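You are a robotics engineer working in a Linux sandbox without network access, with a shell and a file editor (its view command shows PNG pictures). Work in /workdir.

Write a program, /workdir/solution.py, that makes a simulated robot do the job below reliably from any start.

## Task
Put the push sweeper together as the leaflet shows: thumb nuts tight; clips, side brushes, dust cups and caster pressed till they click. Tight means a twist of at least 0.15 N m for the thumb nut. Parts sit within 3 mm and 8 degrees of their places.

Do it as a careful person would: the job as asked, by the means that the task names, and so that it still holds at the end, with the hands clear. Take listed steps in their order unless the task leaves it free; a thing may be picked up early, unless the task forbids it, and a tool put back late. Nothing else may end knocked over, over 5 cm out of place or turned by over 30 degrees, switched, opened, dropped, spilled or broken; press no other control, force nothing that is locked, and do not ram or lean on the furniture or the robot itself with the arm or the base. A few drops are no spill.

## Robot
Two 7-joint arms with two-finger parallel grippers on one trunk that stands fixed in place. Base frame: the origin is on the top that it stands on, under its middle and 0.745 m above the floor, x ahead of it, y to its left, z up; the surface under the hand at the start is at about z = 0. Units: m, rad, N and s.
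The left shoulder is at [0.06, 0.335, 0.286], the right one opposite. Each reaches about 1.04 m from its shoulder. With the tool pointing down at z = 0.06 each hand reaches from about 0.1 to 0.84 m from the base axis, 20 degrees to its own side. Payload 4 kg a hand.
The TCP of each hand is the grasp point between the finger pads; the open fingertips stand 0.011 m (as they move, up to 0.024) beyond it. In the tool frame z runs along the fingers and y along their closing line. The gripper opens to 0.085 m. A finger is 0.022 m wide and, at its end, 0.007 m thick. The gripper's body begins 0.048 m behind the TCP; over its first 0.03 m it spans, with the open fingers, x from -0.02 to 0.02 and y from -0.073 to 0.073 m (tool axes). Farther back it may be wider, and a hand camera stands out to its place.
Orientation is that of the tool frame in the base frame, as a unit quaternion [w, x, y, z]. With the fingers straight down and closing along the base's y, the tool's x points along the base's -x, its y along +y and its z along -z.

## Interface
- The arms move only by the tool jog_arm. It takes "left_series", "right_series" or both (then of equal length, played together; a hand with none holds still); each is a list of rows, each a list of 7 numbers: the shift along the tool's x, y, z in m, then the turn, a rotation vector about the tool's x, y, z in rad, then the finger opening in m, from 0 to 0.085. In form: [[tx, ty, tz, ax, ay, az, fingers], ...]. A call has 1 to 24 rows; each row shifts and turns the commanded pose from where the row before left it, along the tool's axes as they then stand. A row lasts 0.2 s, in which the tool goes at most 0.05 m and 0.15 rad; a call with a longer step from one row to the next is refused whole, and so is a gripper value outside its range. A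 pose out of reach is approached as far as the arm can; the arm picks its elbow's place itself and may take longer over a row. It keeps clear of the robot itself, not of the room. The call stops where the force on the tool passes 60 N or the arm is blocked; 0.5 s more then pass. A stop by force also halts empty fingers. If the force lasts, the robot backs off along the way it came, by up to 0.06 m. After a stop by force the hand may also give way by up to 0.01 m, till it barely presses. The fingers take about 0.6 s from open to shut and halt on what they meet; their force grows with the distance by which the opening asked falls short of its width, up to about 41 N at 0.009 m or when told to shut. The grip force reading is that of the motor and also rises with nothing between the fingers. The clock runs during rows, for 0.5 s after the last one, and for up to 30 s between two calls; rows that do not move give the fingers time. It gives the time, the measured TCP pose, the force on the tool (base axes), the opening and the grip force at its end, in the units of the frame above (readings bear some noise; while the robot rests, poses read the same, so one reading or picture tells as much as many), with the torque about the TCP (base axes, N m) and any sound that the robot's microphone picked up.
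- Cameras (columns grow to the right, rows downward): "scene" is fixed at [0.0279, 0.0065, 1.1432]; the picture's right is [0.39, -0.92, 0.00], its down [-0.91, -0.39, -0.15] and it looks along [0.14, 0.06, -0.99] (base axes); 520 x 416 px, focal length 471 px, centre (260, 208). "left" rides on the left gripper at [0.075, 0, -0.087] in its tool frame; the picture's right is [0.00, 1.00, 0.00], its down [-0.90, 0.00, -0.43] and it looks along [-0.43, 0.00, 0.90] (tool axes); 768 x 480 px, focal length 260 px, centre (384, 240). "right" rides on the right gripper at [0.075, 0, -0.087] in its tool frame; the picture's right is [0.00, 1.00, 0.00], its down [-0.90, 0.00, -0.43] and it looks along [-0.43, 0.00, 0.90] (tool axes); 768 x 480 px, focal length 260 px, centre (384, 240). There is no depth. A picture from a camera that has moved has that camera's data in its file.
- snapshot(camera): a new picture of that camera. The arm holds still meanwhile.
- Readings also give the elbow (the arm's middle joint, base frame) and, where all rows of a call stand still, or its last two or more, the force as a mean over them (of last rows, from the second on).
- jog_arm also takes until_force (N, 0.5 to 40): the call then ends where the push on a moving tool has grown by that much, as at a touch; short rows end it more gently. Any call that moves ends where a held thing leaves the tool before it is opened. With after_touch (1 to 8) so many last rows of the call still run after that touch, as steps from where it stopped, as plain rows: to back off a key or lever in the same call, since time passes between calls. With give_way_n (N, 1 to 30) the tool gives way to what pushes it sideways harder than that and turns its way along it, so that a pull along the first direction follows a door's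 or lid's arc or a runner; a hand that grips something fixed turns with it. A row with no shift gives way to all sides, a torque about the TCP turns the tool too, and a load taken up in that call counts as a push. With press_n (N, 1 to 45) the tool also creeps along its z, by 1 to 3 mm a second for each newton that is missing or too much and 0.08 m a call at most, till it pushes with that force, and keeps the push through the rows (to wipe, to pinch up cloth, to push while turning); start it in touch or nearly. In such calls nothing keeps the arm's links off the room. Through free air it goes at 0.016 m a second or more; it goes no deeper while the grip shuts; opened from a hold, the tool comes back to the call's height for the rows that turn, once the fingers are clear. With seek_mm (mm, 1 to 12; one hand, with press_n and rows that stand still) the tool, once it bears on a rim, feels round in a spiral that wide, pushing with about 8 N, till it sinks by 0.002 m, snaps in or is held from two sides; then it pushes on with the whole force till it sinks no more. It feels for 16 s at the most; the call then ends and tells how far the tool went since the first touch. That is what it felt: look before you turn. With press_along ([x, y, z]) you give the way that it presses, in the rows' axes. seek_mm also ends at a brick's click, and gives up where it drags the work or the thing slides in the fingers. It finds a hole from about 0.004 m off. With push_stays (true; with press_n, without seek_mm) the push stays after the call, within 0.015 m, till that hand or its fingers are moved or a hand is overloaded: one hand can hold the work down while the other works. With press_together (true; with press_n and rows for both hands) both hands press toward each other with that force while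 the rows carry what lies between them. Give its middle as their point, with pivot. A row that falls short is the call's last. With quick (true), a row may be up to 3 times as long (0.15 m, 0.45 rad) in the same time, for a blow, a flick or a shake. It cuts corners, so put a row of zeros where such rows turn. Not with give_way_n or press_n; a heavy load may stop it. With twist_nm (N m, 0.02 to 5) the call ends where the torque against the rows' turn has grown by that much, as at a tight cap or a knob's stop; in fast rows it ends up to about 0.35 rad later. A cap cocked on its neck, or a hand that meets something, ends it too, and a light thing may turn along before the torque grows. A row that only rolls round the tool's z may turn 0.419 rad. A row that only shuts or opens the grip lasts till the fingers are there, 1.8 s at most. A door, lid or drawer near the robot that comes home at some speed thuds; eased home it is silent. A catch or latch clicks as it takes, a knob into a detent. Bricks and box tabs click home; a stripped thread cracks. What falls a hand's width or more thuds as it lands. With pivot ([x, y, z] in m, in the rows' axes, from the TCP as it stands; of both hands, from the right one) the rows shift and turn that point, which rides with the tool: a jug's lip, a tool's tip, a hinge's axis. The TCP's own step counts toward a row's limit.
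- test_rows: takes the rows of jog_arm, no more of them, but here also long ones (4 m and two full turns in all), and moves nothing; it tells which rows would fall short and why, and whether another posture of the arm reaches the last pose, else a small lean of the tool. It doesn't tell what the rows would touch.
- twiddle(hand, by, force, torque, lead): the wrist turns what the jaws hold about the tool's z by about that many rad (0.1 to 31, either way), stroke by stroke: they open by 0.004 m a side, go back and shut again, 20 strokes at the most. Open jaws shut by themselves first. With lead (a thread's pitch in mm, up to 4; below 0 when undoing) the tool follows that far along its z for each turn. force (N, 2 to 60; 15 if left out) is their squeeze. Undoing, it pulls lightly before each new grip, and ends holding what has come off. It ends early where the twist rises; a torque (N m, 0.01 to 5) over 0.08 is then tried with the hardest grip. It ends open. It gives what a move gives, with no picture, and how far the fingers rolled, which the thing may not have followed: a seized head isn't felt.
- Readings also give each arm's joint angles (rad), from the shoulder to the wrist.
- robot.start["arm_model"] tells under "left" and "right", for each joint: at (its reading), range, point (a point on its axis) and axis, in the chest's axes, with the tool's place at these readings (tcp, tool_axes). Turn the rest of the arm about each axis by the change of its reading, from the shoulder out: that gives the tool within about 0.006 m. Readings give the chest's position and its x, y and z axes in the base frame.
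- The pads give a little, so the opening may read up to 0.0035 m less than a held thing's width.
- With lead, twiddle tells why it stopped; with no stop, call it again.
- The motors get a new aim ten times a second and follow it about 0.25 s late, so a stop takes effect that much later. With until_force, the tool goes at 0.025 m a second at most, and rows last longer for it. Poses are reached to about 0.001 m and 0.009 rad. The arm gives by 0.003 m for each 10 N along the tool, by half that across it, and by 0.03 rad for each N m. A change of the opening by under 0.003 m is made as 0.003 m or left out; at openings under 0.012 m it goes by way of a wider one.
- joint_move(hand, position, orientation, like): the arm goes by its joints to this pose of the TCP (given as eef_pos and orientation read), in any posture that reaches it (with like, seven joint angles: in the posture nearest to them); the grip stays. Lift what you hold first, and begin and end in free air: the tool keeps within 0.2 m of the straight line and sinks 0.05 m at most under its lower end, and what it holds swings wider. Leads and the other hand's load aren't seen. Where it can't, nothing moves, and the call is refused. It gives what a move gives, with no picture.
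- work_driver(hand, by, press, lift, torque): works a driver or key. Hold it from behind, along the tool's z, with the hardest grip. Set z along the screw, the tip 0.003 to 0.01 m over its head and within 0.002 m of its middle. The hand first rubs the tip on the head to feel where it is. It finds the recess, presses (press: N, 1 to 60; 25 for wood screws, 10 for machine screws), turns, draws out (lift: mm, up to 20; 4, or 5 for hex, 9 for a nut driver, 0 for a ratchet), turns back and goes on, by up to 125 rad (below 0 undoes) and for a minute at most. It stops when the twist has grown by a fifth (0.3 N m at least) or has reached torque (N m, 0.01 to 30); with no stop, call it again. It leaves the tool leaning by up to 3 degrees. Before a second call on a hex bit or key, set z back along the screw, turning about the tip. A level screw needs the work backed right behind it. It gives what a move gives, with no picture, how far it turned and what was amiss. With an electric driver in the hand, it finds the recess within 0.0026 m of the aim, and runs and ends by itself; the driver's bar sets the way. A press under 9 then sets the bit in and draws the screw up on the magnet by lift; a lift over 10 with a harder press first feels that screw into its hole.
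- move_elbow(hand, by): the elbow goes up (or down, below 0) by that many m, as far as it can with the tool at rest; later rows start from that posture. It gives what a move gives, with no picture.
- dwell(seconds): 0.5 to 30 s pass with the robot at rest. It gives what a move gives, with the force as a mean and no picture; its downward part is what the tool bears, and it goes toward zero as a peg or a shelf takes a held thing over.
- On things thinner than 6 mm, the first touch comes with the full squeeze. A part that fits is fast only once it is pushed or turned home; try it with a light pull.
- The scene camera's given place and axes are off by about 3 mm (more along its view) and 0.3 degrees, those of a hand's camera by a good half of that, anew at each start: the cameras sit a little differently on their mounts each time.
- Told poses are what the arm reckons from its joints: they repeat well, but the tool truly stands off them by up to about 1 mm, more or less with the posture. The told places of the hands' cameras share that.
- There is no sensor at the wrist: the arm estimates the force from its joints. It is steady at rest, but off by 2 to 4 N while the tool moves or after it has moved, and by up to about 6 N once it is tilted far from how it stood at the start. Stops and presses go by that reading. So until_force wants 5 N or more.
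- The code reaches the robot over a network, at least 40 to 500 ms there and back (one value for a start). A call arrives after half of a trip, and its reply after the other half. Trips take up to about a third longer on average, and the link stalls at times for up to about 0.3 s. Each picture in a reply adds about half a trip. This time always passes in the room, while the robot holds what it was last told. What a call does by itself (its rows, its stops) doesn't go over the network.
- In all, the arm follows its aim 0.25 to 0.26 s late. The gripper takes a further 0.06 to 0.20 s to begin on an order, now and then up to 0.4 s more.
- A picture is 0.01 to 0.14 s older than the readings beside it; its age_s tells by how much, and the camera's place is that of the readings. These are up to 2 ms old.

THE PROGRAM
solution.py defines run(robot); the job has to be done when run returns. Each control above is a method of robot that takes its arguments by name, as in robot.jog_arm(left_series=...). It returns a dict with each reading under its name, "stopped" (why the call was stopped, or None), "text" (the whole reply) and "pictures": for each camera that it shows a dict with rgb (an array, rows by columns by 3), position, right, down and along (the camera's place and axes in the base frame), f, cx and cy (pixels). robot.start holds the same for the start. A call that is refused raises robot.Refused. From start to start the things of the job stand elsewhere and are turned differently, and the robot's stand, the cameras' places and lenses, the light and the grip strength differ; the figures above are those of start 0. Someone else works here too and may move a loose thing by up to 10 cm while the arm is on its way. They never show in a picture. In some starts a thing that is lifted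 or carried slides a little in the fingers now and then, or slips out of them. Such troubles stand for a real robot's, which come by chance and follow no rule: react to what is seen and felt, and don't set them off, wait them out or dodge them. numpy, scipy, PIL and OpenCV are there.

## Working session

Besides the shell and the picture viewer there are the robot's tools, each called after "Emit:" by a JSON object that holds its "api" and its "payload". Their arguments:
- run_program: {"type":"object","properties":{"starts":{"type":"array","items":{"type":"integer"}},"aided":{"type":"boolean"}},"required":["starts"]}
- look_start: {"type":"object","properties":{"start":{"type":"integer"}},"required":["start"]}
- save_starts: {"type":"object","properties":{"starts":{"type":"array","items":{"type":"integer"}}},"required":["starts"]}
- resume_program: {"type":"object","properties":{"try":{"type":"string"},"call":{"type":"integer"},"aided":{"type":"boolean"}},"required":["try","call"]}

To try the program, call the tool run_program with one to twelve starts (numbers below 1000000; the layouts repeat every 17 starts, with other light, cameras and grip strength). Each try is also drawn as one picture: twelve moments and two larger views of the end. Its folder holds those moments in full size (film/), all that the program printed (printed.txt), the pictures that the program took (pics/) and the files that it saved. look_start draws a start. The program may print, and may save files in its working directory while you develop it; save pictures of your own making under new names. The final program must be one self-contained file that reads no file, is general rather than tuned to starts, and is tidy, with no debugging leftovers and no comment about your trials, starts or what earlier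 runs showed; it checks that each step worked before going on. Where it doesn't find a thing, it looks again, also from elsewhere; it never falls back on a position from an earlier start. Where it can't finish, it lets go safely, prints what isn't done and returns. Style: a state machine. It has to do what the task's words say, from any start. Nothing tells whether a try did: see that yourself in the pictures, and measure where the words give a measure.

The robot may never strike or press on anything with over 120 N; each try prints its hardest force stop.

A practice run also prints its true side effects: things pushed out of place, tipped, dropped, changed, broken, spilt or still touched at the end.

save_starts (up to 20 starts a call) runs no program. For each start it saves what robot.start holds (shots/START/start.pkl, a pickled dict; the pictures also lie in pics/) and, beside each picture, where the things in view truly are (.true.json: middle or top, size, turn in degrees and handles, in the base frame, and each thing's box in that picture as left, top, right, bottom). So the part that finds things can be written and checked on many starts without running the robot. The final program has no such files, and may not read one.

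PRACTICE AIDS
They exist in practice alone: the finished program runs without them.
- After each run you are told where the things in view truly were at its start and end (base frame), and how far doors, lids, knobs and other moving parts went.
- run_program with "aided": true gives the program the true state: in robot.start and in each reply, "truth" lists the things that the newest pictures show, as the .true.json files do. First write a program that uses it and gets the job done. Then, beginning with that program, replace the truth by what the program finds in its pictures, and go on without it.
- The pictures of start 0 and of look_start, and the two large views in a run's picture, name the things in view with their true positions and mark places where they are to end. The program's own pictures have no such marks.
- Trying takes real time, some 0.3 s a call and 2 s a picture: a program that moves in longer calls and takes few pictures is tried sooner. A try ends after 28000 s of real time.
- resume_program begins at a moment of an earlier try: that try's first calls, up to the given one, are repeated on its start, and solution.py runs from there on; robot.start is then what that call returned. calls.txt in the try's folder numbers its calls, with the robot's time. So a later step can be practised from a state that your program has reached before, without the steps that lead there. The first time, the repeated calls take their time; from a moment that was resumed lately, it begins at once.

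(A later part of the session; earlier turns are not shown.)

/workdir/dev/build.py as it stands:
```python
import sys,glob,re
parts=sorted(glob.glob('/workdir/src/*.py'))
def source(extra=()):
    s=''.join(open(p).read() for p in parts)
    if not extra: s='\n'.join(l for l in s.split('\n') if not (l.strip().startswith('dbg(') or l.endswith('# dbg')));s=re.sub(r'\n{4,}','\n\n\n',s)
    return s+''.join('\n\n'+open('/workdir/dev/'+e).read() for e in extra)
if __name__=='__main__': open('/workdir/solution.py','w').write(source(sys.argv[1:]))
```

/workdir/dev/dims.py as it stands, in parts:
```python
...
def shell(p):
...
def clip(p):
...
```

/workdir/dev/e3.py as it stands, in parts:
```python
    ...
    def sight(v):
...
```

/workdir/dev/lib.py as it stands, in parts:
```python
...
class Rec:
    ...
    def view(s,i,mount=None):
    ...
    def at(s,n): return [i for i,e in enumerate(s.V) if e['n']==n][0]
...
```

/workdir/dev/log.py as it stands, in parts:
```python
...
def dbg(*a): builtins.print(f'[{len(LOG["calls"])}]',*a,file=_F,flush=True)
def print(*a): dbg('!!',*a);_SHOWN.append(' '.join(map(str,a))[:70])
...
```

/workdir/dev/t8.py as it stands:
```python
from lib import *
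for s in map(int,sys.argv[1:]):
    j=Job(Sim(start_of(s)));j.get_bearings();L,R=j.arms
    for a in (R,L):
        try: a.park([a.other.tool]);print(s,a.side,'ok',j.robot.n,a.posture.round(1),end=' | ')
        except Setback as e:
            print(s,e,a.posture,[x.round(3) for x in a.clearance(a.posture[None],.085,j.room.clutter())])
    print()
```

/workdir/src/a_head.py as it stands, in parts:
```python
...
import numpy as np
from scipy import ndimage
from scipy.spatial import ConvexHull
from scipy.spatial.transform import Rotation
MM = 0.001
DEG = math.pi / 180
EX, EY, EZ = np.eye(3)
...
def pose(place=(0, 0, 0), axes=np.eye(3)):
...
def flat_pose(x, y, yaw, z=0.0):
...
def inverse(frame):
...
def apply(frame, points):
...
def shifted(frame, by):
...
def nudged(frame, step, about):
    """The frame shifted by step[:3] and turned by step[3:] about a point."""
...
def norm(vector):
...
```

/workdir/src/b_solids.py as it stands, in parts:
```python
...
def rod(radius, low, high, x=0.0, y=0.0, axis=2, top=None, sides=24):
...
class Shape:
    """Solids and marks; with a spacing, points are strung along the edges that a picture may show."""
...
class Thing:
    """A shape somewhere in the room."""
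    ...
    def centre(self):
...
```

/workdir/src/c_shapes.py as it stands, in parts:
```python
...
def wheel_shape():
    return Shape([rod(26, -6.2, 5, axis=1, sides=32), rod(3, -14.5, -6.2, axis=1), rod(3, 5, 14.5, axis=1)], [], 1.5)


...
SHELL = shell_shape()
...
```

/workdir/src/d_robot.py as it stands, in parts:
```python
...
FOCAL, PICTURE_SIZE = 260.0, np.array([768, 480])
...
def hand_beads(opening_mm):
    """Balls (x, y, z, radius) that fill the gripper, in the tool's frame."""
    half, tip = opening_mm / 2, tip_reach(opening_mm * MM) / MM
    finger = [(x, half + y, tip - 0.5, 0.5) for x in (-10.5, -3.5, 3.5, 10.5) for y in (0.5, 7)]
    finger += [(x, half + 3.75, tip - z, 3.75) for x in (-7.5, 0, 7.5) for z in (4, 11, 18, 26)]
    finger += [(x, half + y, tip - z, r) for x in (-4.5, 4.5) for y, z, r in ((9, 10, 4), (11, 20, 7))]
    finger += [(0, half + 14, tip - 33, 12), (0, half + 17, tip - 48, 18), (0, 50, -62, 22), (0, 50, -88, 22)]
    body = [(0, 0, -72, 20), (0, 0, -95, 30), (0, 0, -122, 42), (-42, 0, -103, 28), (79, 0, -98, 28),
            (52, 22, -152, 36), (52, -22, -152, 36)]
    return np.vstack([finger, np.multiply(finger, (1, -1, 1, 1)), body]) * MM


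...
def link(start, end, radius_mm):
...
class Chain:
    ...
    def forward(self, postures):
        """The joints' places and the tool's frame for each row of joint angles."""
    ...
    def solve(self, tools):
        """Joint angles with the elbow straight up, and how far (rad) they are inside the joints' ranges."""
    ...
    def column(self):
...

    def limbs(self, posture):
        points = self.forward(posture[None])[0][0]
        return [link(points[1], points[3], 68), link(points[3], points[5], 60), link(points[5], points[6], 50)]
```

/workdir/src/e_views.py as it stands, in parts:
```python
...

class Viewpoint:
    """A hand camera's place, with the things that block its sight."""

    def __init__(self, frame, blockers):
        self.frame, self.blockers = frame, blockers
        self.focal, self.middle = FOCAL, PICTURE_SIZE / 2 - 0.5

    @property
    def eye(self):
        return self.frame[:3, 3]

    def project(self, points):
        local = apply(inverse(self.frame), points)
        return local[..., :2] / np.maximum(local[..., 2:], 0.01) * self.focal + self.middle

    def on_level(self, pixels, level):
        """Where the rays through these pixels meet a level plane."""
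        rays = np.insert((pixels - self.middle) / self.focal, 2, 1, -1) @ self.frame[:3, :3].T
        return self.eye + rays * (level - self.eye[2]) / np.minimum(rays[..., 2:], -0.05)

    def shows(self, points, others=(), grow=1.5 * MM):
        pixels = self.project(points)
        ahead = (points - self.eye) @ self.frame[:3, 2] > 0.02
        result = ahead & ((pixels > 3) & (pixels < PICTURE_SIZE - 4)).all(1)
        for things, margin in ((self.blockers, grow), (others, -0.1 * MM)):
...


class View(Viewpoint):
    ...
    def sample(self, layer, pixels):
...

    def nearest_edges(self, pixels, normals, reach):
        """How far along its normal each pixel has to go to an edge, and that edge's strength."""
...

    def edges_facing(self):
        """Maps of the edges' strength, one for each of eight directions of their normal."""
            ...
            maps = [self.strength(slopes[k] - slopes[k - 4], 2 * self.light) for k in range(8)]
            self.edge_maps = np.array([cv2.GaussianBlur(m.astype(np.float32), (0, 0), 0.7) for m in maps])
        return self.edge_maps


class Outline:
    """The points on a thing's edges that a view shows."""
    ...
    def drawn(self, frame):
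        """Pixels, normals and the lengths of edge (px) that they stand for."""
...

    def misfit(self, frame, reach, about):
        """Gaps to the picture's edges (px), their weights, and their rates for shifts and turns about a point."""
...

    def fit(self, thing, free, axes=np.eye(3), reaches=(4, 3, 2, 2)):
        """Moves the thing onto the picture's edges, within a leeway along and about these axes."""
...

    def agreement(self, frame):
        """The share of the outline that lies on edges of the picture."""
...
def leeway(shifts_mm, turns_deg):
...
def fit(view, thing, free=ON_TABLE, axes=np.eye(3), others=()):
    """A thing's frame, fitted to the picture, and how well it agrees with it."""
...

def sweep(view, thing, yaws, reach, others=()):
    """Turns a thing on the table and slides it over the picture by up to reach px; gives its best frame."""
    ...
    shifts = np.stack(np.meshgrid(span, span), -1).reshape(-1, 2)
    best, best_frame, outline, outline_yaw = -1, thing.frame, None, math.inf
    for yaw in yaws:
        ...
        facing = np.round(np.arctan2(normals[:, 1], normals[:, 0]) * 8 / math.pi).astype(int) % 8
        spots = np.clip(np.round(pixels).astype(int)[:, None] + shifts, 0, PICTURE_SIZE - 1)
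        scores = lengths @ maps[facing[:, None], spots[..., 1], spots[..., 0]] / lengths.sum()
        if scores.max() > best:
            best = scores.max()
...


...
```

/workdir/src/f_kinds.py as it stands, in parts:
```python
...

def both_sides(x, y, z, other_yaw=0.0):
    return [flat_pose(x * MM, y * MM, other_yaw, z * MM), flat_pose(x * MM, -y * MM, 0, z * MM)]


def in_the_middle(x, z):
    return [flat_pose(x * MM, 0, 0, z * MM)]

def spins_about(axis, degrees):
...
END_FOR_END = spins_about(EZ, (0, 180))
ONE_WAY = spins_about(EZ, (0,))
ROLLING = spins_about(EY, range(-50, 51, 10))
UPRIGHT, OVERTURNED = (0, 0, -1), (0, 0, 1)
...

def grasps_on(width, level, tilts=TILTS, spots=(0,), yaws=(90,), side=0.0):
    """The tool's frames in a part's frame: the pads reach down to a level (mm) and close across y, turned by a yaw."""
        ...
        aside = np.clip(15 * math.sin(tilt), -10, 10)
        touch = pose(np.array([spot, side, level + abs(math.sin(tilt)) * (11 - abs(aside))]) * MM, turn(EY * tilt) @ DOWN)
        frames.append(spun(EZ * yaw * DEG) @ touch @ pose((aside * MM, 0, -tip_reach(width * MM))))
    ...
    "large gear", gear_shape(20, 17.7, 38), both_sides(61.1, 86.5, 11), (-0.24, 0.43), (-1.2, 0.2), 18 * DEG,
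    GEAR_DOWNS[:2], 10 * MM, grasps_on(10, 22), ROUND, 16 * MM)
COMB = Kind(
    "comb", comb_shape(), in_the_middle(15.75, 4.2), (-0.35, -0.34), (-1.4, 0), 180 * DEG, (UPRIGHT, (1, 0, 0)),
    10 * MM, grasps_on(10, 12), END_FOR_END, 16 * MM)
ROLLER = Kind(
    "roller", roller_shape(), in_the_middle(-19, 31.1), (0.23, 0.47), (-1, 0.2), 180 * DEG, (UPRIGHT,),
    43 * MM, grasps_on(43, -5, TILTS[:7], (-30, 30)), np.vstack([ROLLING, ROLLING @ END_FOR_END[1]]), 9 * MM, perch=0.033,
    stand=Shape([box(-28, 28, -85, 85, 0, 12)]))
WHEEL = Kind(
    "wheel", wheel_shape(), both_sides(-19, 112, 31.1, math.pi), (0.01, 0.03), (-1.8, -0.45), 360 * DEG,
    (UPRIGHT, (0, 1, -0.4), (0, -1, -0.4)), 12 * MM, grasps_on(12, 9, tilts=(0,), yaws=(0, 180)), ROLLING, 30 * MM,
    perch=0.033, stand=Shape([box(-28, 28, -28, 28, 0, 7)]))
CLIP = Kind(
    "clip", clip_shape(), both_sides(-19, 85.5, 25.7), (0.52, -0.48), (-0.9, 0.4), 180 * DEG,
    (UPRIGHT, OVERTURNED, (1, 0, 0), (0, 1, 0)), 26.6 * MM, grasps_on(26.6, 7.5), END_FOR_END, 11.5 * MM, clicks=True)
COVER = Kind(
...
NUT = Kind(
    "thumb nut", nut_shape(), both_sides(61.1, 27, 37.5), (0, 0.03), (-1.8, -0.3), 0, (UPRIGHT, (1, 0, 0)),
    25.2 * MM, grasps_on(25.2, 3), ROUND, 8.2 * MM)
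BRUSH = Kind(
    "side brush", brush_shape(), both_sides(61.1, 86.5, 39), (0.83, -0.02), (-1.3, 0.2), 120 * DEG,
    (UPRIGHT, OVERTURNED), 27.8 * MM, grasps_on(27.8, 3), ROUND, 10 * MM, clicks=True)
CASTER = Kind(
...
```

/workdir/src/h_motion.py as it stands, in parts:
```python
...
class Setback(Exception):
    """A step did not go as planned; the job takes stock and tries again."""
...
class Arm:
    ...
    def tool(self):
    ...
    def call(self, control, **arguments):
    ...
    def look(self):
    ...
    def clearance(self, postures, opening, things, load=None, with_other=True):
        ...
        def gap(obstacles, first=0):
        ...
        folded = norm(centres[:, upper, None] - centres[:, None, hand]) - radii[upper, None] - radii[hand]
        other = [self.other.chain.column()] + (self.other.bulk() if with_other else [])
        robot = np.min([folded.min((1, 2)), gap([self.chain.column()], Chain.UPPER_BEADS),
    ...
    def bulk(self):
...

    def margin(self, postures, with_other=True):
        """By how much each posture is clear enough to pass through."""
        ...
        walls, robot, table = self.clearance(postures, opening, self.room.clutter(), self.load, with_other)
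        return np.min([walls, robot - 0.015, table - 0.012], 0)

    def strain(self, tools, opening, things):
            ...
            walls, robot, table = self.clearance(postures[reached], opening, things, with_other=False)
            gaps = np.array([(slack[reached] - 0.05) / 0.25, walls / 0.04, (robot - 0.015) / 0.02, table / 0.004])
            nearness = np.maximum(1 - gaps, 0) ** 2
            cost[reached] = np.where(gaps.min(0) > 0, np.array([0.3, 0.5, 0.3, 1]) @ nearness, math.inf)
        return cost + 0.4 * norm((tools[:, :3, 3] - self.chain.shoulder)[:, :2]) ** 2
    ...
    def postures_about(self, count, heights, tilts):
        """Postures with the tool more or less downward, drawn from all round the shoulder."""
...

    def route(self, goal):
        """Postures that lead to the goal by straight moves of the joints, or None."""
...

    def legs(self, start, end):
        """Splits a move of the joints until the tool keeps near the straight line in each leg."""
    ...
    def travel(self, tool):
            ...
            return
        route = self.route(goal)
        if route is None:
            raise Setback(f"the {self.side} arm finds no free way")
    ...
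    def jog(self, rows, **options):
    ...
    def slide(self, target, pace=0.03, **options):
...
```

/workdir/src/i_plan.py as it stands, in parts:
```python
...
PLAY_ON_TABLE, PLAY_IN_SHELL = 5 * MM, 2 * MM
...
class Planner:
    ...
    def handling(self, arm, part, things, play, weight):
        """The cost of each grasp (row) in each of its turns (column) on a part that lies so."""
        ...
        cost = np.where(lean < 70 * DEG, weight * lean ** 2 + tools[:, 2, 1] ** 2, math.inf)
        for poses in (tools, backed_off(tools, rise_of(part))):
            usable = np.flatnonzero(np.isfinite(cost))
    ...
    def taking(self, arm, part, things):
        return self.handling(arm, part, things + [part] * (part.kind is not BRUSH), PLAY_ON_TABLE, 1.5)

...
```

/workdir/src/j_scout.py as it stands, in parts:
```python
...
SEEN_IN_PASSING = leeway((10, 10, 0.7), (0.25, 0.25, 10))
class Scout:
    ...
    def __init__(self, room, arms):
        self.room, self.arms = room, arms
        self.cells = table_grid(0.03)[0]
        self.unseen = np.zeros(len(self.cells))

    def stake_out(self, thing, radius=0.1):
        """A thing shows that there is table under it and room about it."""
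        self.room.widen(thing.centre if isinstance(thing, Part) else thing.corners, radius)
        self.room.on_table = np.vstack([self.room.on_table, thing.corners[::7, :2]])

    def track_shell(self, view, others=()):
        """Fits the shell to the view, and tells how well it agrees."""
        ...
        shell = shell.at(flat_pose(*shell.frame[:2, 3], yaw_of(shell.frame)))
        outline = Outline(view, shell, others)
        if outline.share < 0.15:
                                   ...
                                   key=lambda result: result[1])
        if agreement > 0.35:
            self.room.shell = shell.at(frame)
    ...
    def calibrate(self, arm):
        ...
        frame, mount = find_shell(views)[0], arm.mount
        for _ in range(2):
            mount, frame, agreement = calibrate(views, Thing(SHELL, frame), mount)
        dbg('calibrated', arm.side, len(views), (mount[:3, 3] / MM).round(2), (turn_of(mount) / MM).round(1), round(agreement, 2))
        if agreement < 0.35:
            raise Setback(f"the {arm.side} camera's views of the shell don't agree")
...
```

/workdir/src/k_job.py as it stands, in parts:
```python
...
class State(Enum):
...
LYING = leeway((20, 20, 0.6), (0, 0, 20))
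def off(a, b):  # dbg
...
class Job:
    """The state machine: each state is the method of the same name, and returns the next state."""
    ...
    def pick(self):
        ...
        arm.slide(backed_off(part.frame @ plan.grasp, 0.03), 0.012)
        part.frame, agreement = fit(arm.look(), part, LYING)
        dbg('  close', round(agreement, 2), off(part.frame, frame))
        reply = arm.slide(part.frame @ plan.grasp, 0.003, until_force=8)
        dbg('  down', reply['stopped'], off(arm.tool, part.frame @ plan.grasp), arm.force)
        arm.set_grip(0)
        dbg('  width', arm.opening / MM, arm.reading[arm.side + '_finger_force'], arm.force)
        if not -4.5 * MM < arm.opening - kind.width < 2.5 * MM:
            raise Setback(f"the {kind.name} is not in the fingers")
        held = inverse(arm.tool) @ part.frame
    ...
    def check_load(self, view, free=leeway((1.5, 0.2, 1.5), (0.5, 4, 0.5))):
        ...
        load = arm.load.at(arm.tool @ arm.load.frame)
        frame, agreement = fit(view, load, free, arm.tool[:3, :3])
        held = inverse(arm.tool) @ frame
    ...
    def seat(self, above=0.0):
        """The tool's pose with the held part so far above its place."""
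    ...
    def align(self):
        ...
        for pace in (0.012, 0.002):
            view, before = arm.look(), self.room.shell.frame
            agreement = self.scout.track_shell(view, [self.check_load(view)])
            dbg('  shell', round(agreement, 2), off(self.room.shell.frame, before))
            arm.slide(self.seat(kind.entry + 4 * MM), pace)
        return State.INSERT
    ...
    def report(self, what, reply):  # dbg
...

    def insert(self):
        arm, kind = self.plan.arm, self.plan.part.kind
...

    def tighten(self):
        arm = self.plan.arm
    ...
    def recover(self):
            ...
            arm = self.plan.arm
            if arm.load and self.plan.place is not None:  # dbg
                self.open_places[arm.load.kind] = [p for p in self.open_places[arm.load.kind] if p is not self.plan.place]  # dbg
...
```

View /workdir/v/a.png

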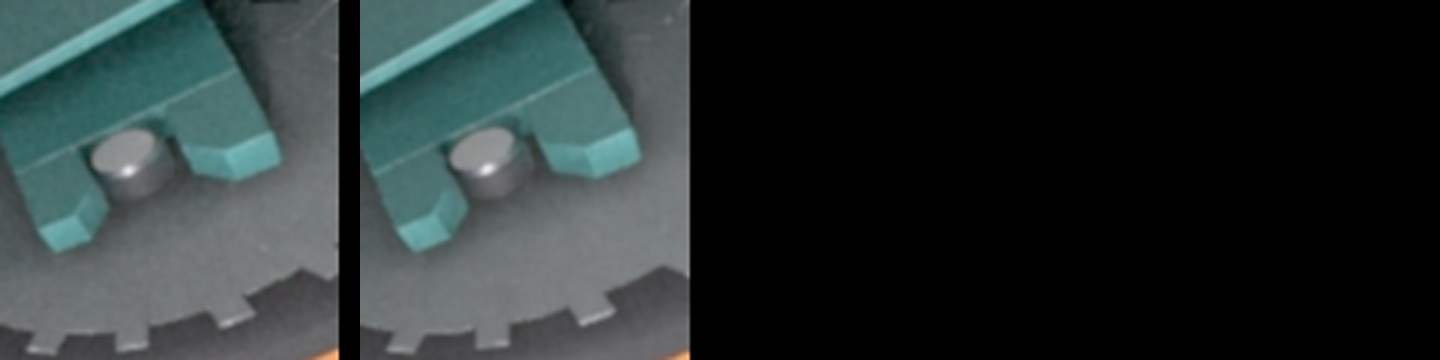

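```bash
cd /workdir && python - <<'E'
p='src/e_views.py';s=open(p).read()
a=s.index("    def nearest_edges(");b=s.index("    def edges_facing(")
s=s[:a]+'''    def edges_across(self, pixels, normals, reach):
        """Steps along each pixel's normal, and at each step: the strength of an edge there and its finer offset."""
        steps = np.arange(-reach - 1, reach + 1.01, 0.5)
        profile = 0
        for aside in (-1, 0, 1):
            line = (pixels + aside * normals[:, ::-1] * (1, -1))[:, None] + normals[:, None] * steps[:, None]
            profile = profile + cv2.remap(self.image, line.astype(np.float32), None, cv2.INTER_LINEAR,
                                          borderMode=cv2.BORDER_REPLICATE) / 3
        slope = norm(profile[:, 2:] - profile[:, :-2])
        strength = self.strength(slope, self.sample(self.light, pixels)[:, None])[:, 1:-1]
        before, here, after = slope[:, :-2], slope[:, 1:-1], slope[:, 2:]
        finer = np.clip(0.25 * (before - after) / np.minimum(before - 2 * here + after, -1e-6), -0.5, 0.5)
        return steps[2:-2], strength * ((here > before) & (here >= after)), finer

    def nearest_edges(self, pixels, normals, reach):
        """How far along its normal each pixel has to go to an edge, and that edge's strength."""
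        steps, strength, finer = self.edges_across(pixels, normals, reach)
        best = np.arange(len(pixels)), np.argmax(strength * np.exp(-1.4 * (steps / reach) ** 2), 1)
        return steps[best[1]] + finer[best], strength[best]

'''+s[b:]
a=s.index("    def misfit(");b=s.index("    def fit(self")
s=s[:a]+'''    def rates(self, frame, normals, about):
        """How fast the points move along their normals (px), for shifts and for turns about a point."""
        points = apply(frame, self.points)
        local = apply(inverse(self.view.frame), points)
        pull = np.c_[normals, -np.sum(normals * local[:, :2], 1) / local[:, 2]] * self.view.focal / local[:, 2:]
        pull = pull @ self.view.frame[:3, :3].T
        return np.c_[pull, np.cross(points - about, pull)]

    def misfit(self, frame, reach, about):
        """Gaps to the picture's edges (px), their weights and their rates."""
        pixels, normals, lengths = self.drawn(frame)
        gaps, strength = self.view.nearest_edges(pixels, normals, reach)
        return gaps, strength * lengths / 3, self.rates(frame, normals, about)

    def search(self, thing, spans, axes=np.eye(3)):
        """Tries a whole grid of small shifts and turns, within spans along and about these axes."""
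        if len(self) < 8:
            return thing.frame
        basis = np.kron(np.eye(2), axes)
        pixels, normals, lengths = self.drawn(thing.frame)
        rates = self.rates(thing.frame, normals, thing.centre) @ basis
        counts = np.minimum(np.round(spans * np.sqrt(np.mean(rates ** 2, 0)) / 0.7), 10).astype(int)
        moves = np.stack(np.meshgrid(*[np.arange(-n, n + 1) / max(n, 1) for n in counts]), -1).reshape(-1, 6)
        some = slice(None, None, 1 + len(self) // 500)
        offsets = np.float32(rates[some] * spans) @ np.float32(moves.T)
        reach = int(min(np.abs(offsets).max(), 40)) + 2
        strength = np.float32(self.view.edges_across(pixels[some], normals[some], reach)[1])
        strength = cv2.GaussianBlur(strength, (9, 1), 1.8)
        steps = np.clip(np.round(2 * (offsets + reach)).astype(np.int32), 0, 4 * reach)
        scores = lengths[some] @ np.take_along_axis(strength, steps, 1) * (1 - 0.04 * np.sum(moves ** 2, 1))
        return nudged(thing.frame, basis @ (moves[scores.argmax()] * spans), thing.centre)

'''+s[b:]
s=s.replace('''        spots = np.clip(np.round(pixels).astype(int)[:, None] + shifts, 0, PICTURE_SIZE - 1)
        scores = lengths @ maps[facing[:, None], spots[..., 1], spots[..., 0]] / lengths.sum()
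''','''        spots = (np.clip(np.round(pixels).astype(int), 0, PICTURE_SIZE - 1) + SWEEP_REACH) @ strides + facing * maps[0].size
        scores = np.float32(lengths / lengths.sum()) @ maps.take(spots[:, None] + shifts @ strides)
''')
s=s.replace("    best, best_frame, outline, outline_yaw = -1,","    strides = np.array([1, maps.shape[2]])\n    best, best_frame, outline, outline_yaw = -1,")
s=s.replace("self.edge_maps = np.array([cv2.GaussianBlur(m.astype(np.float32), (0, 0), 0.7) for m in maps])","self.edge_maps = np.array([np.pad(cv2.GaussianBlur(np.float32(m), (0, 0), 0.7), SWEEP_REACH) for m in maps])")
s=s.replace("class Viewpoint:","SWEEP_REACH = 30\n\n\nclass Viewpoint:")
s=s.replace('''def sweep(view''','''def refit(view, thing, spans, free, axes=np.eye(3), others=()):
    """Like fit, for a thing that may be off by as much as the spans."""
    outline = Outline(view, thing, others)
    starts = thing, thing.at(outline.search(thing, spans, axes))
    frames = [outline.fit(start, free, axes, (3, 2, 2, 2)) for start in starts]
    return max(((frame, outline.agreement(frame)) for frame in frames), key=lambda result: result[1])


def sweep(view''')
open(p,'w').write(s)

p='src/h_motion.py';s=open(p).read()
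a=s.index("    def route(self");b=s.index("    def legs(")
s=s[:a]+'''    def route(self, goal, daring):
        """Postures that lead to the goal by straight moves of the joints, or None."""
        ends = np.array([self.posture, goal])
        needed = min(0, self.margin(ends, daring=daring).min() - 0.002)

        def span(a, b):
            return norm((b - a) * (0.5, 0.6, 0.4, 0.5, 0.25, 0.25, 0.12))

        def is_free(a, b):
            return all(self.margin(np.linspace(a, b, 3 + int(span(a, b) / step)), daring=daring).min() >= needed
                       for step in (0.08, 0.012))

        if is_free(*ends):
            return [goal]
        tools = self.chain.forward(ends)[1]
        raised, slack = self.chain.solve(np.array([shifted(tool, EZ * up) for tool in tools for up in (0.02, 0.06, 0.15)]))
        upright = ends * (1, 0.15, 1, 1, 1, 1, 1)
        stops = np.vstack([upright, upright + upright[:, [2]] * (1, 0, -1, 0, 0, 0, 0), raised[slack > 0],
                           np.repeat(ends, 40, 0) + self.chance.normal(0, 0.25, (80, 7)) * (1, 1, 0, 1, 1, 1, 1),
                           self.postures_about(500, (0.1, 0.5), (-0.4, 0.4))[0]])
        stops = stops[((stops > self.chain.limits[:, 0] + 0.05) & (stops < self.chain.limits[:, 1] - 0.05)).all(1)]
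        stops = stops[self.margin(stops, daring=daring) >= needed]
        stops = np.vstack([ends, stops[np.argsort(span(ends[0], stops) + span(stops, goal))[:150]]])
        lengths, known = span(stops[:, None], stops) + 0.1, {(0, 1): False}
        lengths[0, 1] = lengths[1, 0] = 0
        while len(known) < 250:
            before, path = dijkstra(lengths, indices=1, return_predecessors=True)[1], [0]
            if before[0] < 0:
                break
            while path[-1] != 1:
                path.append(before[path[-1]])
            for a, b in zip(path, path[1:]):
                if (a, b) not in known:
                    known[a, b] = known[b, a] = is_free(stops[a], stops[b])
                    lengths[a, b] = lengths[b, a] = 0.5 * lengths[a, b] * known[a, b]
                if not known[a, b]:
                    break
            else:
                return list(stops[path[1:]])
        return None

'''+s[b:]
s=s.replace("        route = self.route(goal)\n","        route = self.route(goal, 0) or self.route(goal, 0.006) or self.route(goal, 0.012)\n")
s=s.replace("def margin(self, postures, with_other=True):","def margin(self, postures, with_other=True, daring=0.0):")
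s=s.replace("return np.min([walls, robot - 0.015, table - 0.012], 0)","return np.min([walls + 2 * daring, robot - 0.015 + daring, table - 0.012 + 0.5 * daring], 0)")
s=s.replace("other = [self.other.chain.column()] + (self.other.bulk() if with_other else [])","other = [self.other.chain.column()] + (self.other.bulk() if with_other else [self.other.chain.raised_arm()])")
s=s.replace("walls / 0.04, (robot - 0.015) / 0.02,","(walls + 0.012) / 0.05, (robot - 0.006) / 0.03,")
s=s.replace("np.array([0.3, 0.5, 0.3, 1]) @ nearness","np.array([0.3, 1, 1, 1]) @ nearness")
open(p,'w').write(s)
p='src/a_head.py';s=open(p).read()
s=s.replace("from scipy import ndimage\n","from scipy.sparse.csgraph import dijkstra\n")
open(p,'w').write(s)
p='src/d_robot.py';s=open(p).read()
s=s.replace("    def limbs(self","    def raised_arm(self):\n        return link(self.shoulder, self.shoulder + EZ * self.upper, 85)\n\n    def limbs(self")
s=s.replace("(79, 0, -98, 28),","(79, 10, -99, 23), (79, -10, -99, 23),\n           ").replace("\n            \n","\n")
open(p,'w').write(s)
E
grep -n "body = " -A3 src/d_robot.py
cd dev; python t8.py 1 2 4 5 6 7 8 9 10 11 12 13 14 15 16 | cut -c1-170
cat > t10.py <<'E'
from lib import *
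from scipy.optimize import minimize
S=[]
for run,ns in (('012_start1',(194,196,199)),('012_start2',(172,174,177)),('012_start3',(223,225,228,244,246))):
    r=Rec(run)
    for n in ns:
        i=min(range(len(r.V)),key=lambda i:abs(r.V[i]['n']-n));v=r.view(i)
        ws=[p for p in r.room.loose if p.kind is WHEEL and abs(p.frame[2,3]-.033)<.002]+([v.arm.load.at(v.arm.tool@v.arm.load.frame)] if v.arm.load else [])
        S+=[(v,w.frame) for w in ws if v.shows(w.centre[None])[0] and norm(w.centre-v.eye)<0.22]
def shape(R,h,r2,h2): return Shape([rod(R,-h,h,axis=1,sides=32),rod(r2,-h2,-h,axis=1),rod(r2,h,h2,axis=1),rod(3,-14.5,-h2,axis=1),rod(3,h2,14.5,axis=1)] if r2 else [rod(R,-h,h,axis=1,sides=32),rod(3,-14.5,-h,axis=1),rod(3,h,14.5,axis=1)],[],1.5)
print(len(S))
for a in [(26,5.6,0,0),(26,6,0,0),(26,6.5,0,0),(26,7,0,0),(25.6,6,0,0),(26,5.5,21,7),(26,6,21,7),(26,6,22.5,7),(26,5,21,7)]:
    sh=shape(*a);print(a,np.round([refit(v,Thing(sh,f),leeway((4,4,0),(0,0,8)),LYING)[1] for v,f in S],2))
E
python t10.py
```

```text
41:    body = [(0, 0, -72, 20), (0, 0, -95, 30), (0, 0, -122, 42), (-42, 0, -103, 28), (79, 10, -99, 23), (79, -10, -99, 23),
42-           
43-            (52, 22, -152, 36), (52, -22, -152, 36)]
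44-    return np.vstack([finger, np.multiply(finger, (1, -1, 1, 1)), body]) * MM
1 right ok 5 [-0.5 -0.2  0.   1.4 -0.   1.9  0. ] | 1 left ok 6 [ 0.3 -0.2 -0.   1.4 -0.   1.9  0. ] | 
2 right ok 3 [ 0.3 -0.2  0.   1.4  0.   1.9  0. ] | 2 left ok 6 [-0.5 -0.2 -0.   1.4 -0.   1.9 -0. ] | 
4 right ok 3 [-0.3 -0.2  0.   1.4  0.   1.9 -0. ] | 4 left ok 4 [-0.  -0.2 -0.   1.4  0.   1.9  0. ] | 
5 right ok 3 [ 0.  -0.2  0.   1.4 -0.   1.9 -0. ] | 5 left ok 4 [-0.  -0.2 -0.   1.4  0.   1.9  0. ] | 
6 right ok 4 [-0.3 -0.2  0.   1.4 -0.   1.9  0. ] | 6 left ok 5 [ 0.3 -0.2 -0.   1.4  0.   1.9 -0. ] | 
7 right ok 3 [-0.3 -0.2  0.   1.4  0.   1.9 -0. ] | 7 left ok 4 [-0.  -0.2 -0.   1.4  0.   1.9  0. ] | 
8 right ok 4 [-0.3 -0.2  0.   1.4  0.   1.9 -0. ] | 8 left ok 5 [-0.  -0.2 -0.   1.4  0.   1.9  0. ] | 
9 right ok 4 [-0.3 -0.2  0.   1.4 -0.   1.9 -0. ] | 9 left ok 5 [ 0.3 -0.2 -0.   1.4  0.   1.9  0. ] | 
10 right ok 5 [-0.5 -0.2  0.   1.4  0.   1.9 -0. ] | 10 left ok 6 [ 0.5 -0.2 -0.   1.4  0.   1.9  0. ] | 
11 right ok 3 [-0.5 -0.2  0.   1.4 -0.   1.9  0. ] | 11 left ok 4 [ 0.5 -0.2 -0.   1.4  0.   1.9  0. ] | 
12 right ok 4 [-0.3 -0.2  0.   1.4 -0.   1.9 -0. ] | 12 left ok 5 [ 0.3 -0.2 -0.   1.4  0.   1.9  0. ] | 
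13 right ok 3 [ 0.3 -0.2  0.   1.4 -0.   1.9  0. ] | 13 left ok 6 [-0.5 -0.2 -0.   1.4  0.   1.9  0. ] | 
14 right ok 4 [-0.3 -0.2  0.   1.4 -0.   1.9 -0. ] | 14 left ok 5 [ 0.3 -0.2 -0.   1.4 -0.   1.9  0. ] | 
15 right ok 3 [-0.3 -0.2  0.   1.4 -0.   1.9 -0. ] | 15 left ok 4 [ 0.5 -0.2 -0.   1.4  0.   1.9 -0. ] | 
16 right ok 4 [-0.5 -0.2  0.   1.4 -0.   1.9  0. ] | 16 left ok 5 [ 0.3 -0.2 -0.   1.4  0.   1.9  0. ] | 
15
(26, 5.6, 0, 0) [0.57 0.67 0.47 0.39 0.4  0.64 0.51 0.42 0.63 0.7  0.54 0.52 0.4  0.43 0.42]
(26, 6, 0, 0) [0.5  0.73 0.43 0.36 0.4  0.78 0.46 0.39 0.76 0.68 0.49 0.44 0.4  0.45 0.43]
(26, 6.5, 0, 0) [0.58 0.74 0.45 0.39 0.46 0.71 0.45 0.39 0.72 0.78 0.53 0.46 0.41 0.46 0.46]
(26, 7, 0, 0) [0.63 0.73 0.54 0.46 0.47 0.77 0.52 0.44 0.7  0.71 0.59 0.5  0.44 0.54 0.52]
(25.6, 6, 0, 0) [0.52 0.73 0.43 0.38 0.43 0.75 0.48 0.41 0.71 0.7  0.52 0.46 0.41 0.4  0.46]
(26, 5.5, 21, 7) [0.55 0.66 0.47 0.4  0.35 0.68 0.47 0.4  0.56 0.66 0.56 0.5  0.4  0.36 0.41]
(26, 6, 21, 7) [0.53 0.66 0.46 0.39 0.41 0.69 0.49 0.44 0.66 0.68 0.54 0.46 0.42 0.38 0.42]
(26, 6, 22.5, 7) [0.54 0.68 0.45 0.37 0.38 0.69 0.5  0.39 0.64 0.68 0.53 0.47 0.39 0.41 0.42]
(26, 5, 21, 7) [0.54 0.73 0.46 0.38 0.33 0.74 0.48 0.38 0.69 0.72 0.5  0.47 0.38 0.33 0.36]
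```

```bash
cd /workdir && python - <<'E'
p='src/d_robot.py';s=open(p).read()
s=s.replace("(79, 10, -99, 23), (79, -10, -99, 23),\n           \n            (52,","(79, 10, -99, 23), (79, -10, -99, 23),\n            (52,")
open(p,'w').write(s)
p='src/c_shapes.py';s=open(p).read()
s=s.replace("return Shape([rod(26, -6.2, 5, axis=1, sides=32), rod(3, -14.5, -6.2, axis=1), rod(3, 5, 14.5, axis=1)], [], 1.5)","return Shape([rod(26, -7, 7, axis=1, sides=32), rod(3, -14.5, -7, axis=1), rod(3, 7, 14.5, axis=1)], [], 1.5)")
open(p,'w').write(s)
p='src/f_kinds.py';s=open(p).read()
s=s.replace("ROLLING = spins_about(EY, range(-50, 51, 10))","ROLLING = np.vstack([spins_about(EY, range(-50, 51, 10)) @ spin for spin in END_FOR_END])")
s=s.replace("np.vstack([ROLLING, ROLLING @ END_FOR_END[1]])","ROLLING")
s=s.replace("both_sides(-19, 112, 31.1, math.pi), (0.01, 0.03), (-1.8, -0.45), 360 * DEG,","both_sides(-19, 112.25, 31.1), (0.01, 0.03), (-1.8, -0.45), 180 * DEG,")
s=s.replace("(UPRIGHT, (0, 1, -0.4), (0, -1, -0.4)), 12 * MM, grasps_on(12, 9, tilts=(0,), yaws=(0, 180)), ROLLING, 30 * MM","(UPRIGHT, (0, 1, -0.4)), 14 * MM, grasps_on(14, 9, (0,), yaws=(0,)), ROLLING, 32 * MM")
s=s.replace('''def both_sides(x, y, z, other_yaw=0.0):
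    return [flat_pose(x * MM, y * MM, other_yaw, z * MM), flat_pose(x * MM, -y * MM, 0, z * MM)]''','''def both_sides(x, y, z):
    return [pose(np.array([x, side * y, z]) * MM) for side in (1, -1)]''')
s=s.replace("[flat_pose(x * MM, 0, 0, z * MM)]","[pose(np.array([x, 0, z]) * MM)]")
s=s.replace("GEAR_DOWNS[:2], 10 * MM, grasps_on(10, 22)","GEAR_DOWNS[:2], 14 * MM, grasps_on(14, 10)")
s=s.replace("both_sides(-19, 85.5, 25.7)","both_sides(-19, 85.5, 29)").replace("grasps_on(26.6, 7.5), END_FOR_END, 11.5 * MM","grasps_on(26.6, 5), END_FOR_END, 8.2 * MM")
s=s.replace("grasps_on(27.8, 3)","grasps_on(27.8, 3, spots=(-7, 7))")
s=s.replace("10 * MM, grasps_on(10, 12)","10 * MM, grasps_on(10, 6)")
s=s.replace("yaws=(90,), side=0.0","yaws=(90,)").replace("np.array([spot, side, level","np.array([spot, 0, level")
open(p,'w').write(s)
p='src/i_plan.py';s=open(p).read()
s=s.replace("return self.handling(arm, part, things + [part] * (part.kind is not BRUSH), PLAY_ON_TABLE, 1.5)","return self.handling(arm, part, things + [part], PLAY_ON_TABLE, 1.5)")
s=s.replace("""        self.room, self.arms = room, arms

""","""        self.room, self.arms = room, arms
        self.failures = []

    def shun(self, arm, tool):
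        \"\"\"Makes poses like this one dearer from now on.\"\"\"
        self.failures.append((arm, tool))

""")
s=s.replace("""        for poses in (tools, backed""","""        for tool in [tool for failed, tool in self.failures if failed is arm]:
            near = norm(tools[:, :3, 3] - tool[:3, 3]) < 0.04
            cost += near * (0.3 + 1.5 * (np.sum(tools[:, :3, :3] * tool[:3, :3], (1, 2)) > 2.6))
        for poses in (tools, backed""")
open(p,'w').write(s)
p='src/j_scout.py';s=open(p).read()
a=s.index("        outline = Outline(view, shell, others)");b=s.index("        if agreement > 0.35:")
s=s[:a]+'''        if view.shows(apply(shell.frame, SHELL.points[::20]), others).mean() < 0.08:
            return 0.0
        frame, agreement = refit(view, shell, leeway((5, 5, 0), (0, 0, 2)), SEEN_IN_PASSING, others=others)
        if agreement < 0.6:
            guess = shell.at(sweep(view, shell, np.arange(-8, 8.1) * DEG, SWEEP_REACH, others))
            wider = refit(view, guess, leeway((5, 5, 0), (0, 0, 2)), SEEN_IN_PASSING, others=others)
            frame, agreement = max((frame, agreement), wider, key=lambda result: result[1])
'''+s[b:]
s=s.replace("def stake_out(self, thing, radius=0.1)","def stake_out(self, thing, radius=0.105)")
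open(p,'w').write(s)
p='src/k_job.py';s=open(p).read()
s=s.replace('''        dbg('  close', round(agreement, 2), off(part.frame, frame))
        reply = arm.slide(part.frame @ plan.grasp, 0.003, until_force=8)
        dbg('  down', reply['stopped'], off(arm.tool, part.frame @ plan.grasp), arm.force)
''','''        dbg('  close', round(agreement, 2), off(part.frame, frame))
        if agreement < 0.4 * seen[0].score:
            raise Setback(f"the {kind.name} is no longer where it was")
        if not arm.feel_to(part.frame @ plan.grasp, 0.003):
            raise Setback(f"the fingers met something on their way to the {kind.name}")
        dbg('  down', off(arm.tool, part.frame @ plan.grasp), arm.force)
''')
s=s.replace("part.frame, agreement = fit(arm.look(), part, LYING)","part.frame, agreement = refit(arm.look(), part, leeway((3, 3, 0), (0, 0, 3)), LYING)")
s=s.replace("frame, agreement = fit(view, load, free, arm.tool[:3, :3])","frame, agreement = refit(view, load, 2 * free * (1, 0, 1, 0, 1, 0), free, arm.tool[:3, :3])")
a=s.index("    def insert(self):");b=s.index("    def tighten(self):")
s=s[:a]+'''    def sight(self):
        view, before = self.plan.arm.look(), self.room.shell.frame
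        agreement = self.scout.track_shell(view, [self.check_load(view)])
        dbg('  shell', round(agreement, 2), off(self.room.shell.frame, before))

    def probe(self, aim):
        arm, kind = self.plan.arm, self.plan.part.kind
        arm.slide(shifted(self.seat(kind.entry + 2.5 * MM), aim), 0.002)
        arm.slide(shifted(self.seat(kind.entry - 3 * MM), aim), 0.001)
        missed = arm.tool[:3, 3] - self.seat(kind.entry)[:3, 3]
        dbg('  probe', kind.name, (aim @ arm.tool[:3, :2] / MM).round(2), 'got', (missed * (1, 1, 0) @ arm.tool[:3, :2] / MM).round(2), 'z', round(missed[2] / MM, 2), arm.force)
        return missed

    def insert(self):
        arm, kind = self.plan.arm, self.plan.part.kind
        if kind is not NUT:
            for k in range(10 if len(self.open_places[kind]) == len(kind.places) else 0):  # dbg
                self.probe(np.r_[arm.chance.uniform(-1.3, 1.3, 2), 0] * MM)  # dbg
                self.sight()  # dbg
            spots = arm.chance.normal(0, 1, (2000, 3)) * arm.chance.choice([0.5, 1.2], (2000, 1), p=[0.7, 0.3]) * (MM, MM, 0)
            weights, aim = np.ones(len(spots)), np.zeros(3)
            for _ in range(20):
                missed = self.probe(aim)
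                if missed[2] < -1.7 * MM:
                    break
                weights *= np.clip((norm(spots - missed * (1, 1, 0)) / (0.6 * MM)) ** 4, 0.05, 1)
                aim = spots[np.argmax(np.exp(-0.5 * (norm(spots[:300, None] - spots) / (0.5 * MM)) ** 2) @ weights)]
            self.sight()
        arm.feel_to(self.seat(kind.entry if kind is NUT else 0) @ pose((0, 0, 1 * MM)), 0.0012)
        self.report('down', {'text': ''})
        for force in (15, 25, 35, 45) if kind.clicks else ():
            reply = arm.jog(np.zeros((10, 6)), press_n=force, press_along=(-EZ @ arm.tool[:3, :3]).tolist())
            self.report(f'press {force}', reply)
            if 'heard' in reply['text']:
                break
        self.sight()  # dbg
        return State.TIGHTEN if kind is NUT else State.CHECK

'''+s[b:]
s=s.replace('''            view, before = arm.look(), self.room.shell.frame
            agreement = self.scout.track_shell(view, [self.check_load(view)])
            dbg('  shell', round(agreement, 2), off(self.room.shell.frame, before))
            arm.slide''','''            self.sight()
            arm.slide''')
s=s.replace('''        for _ in range(2):
            self.report('twiddle', arm.call("twiddle", hand=arm.side, by=25, force=30, torque=0.2, lead=1))
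            arm.look()  # dbg
''','''        for _ in range(9):
            reply = arm.call("twiddle", hand=arm.side, by=9, force=30, torque=0.2, lead=1.25)
            self.report('twiddle', reply)
            view = arm.look()
            nut = arm.load.at(arm.tool @ arm.load.frame)
            self.scout.track_shell(view, [nut])
            frame, agreement = refit(view, nut.at(shifted(self.room.shell.frame @ self.plan.goal, EZ * self.gap())), leeway((0, 0, 4), (0, 0, 0)), leeway((0.3, 0.3, 3), (1, 1, 0)))
            dbg('  nut', round(agreement, 2), off(frame, self.room.shell.frame @ self.plan.goal))
            if reply['stopped']:
                break
''')
s=s.replace("""            if arm.load and self.plan.place is not None:  # dbg""","""            self.planner.shun(arm, self.plan.part.frame @ self.plan.grasp)
            if arm.load and self.plan.place is not None:  # dbg""")
open(p,'w').write(s)
p='src/h_motion.py';s=open(p).read()
s+='''
    def feel_to(self, target, pace, force=9):
        """Goes to a near pose unless something is in the way; a touch counts only if it comes again at the same spot."""
        for _ in range(5):
            before = self.tool[:3, 3]
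            stopped = self.slide(target, pace, until_force=force)["stopped"]
            if norm(self.tool[:3, 3] - target[:3, 3]) < 2 * MM or not stopped:
                return True
            if norm(self.tool[:3, 3] - before) < 1.2 * MM:
                break
        return False
'''
open(p,'w').write(s)
E
cat > dev/e4.py <<'E'
_ins=Job.insert
def _insert(self):
    arm=self.plan.arm
    if not hasattr(self,'did'):
        self.did=1;T=arm.tool
        def show(w): dbg('  noise',w,off(arm.tool,T))
        for k in range(4): arm.jog(np.zeros((2,6)));show('zero')
        for k in range(6):
            arm.jog([[0,0,-.001,0,0,0]]*3);show('up');arm.jog([[0,0,.001,0,0,0]]*3);show('down')
        for k in range(6): arm.jog([[.0002,0,0,0,0,0]]);show('x+0.2')
        for k in range(3): arm.jog([[0,0,-.001,0,0,0]]*3+[[0,0,.001,0,0,0]]*3+[[0]*6]*6);show('updown')
    return _ins(self)
Job.insert=_insert
E
python dev/build.py e4.py log.py
```

```text
(no output)
```

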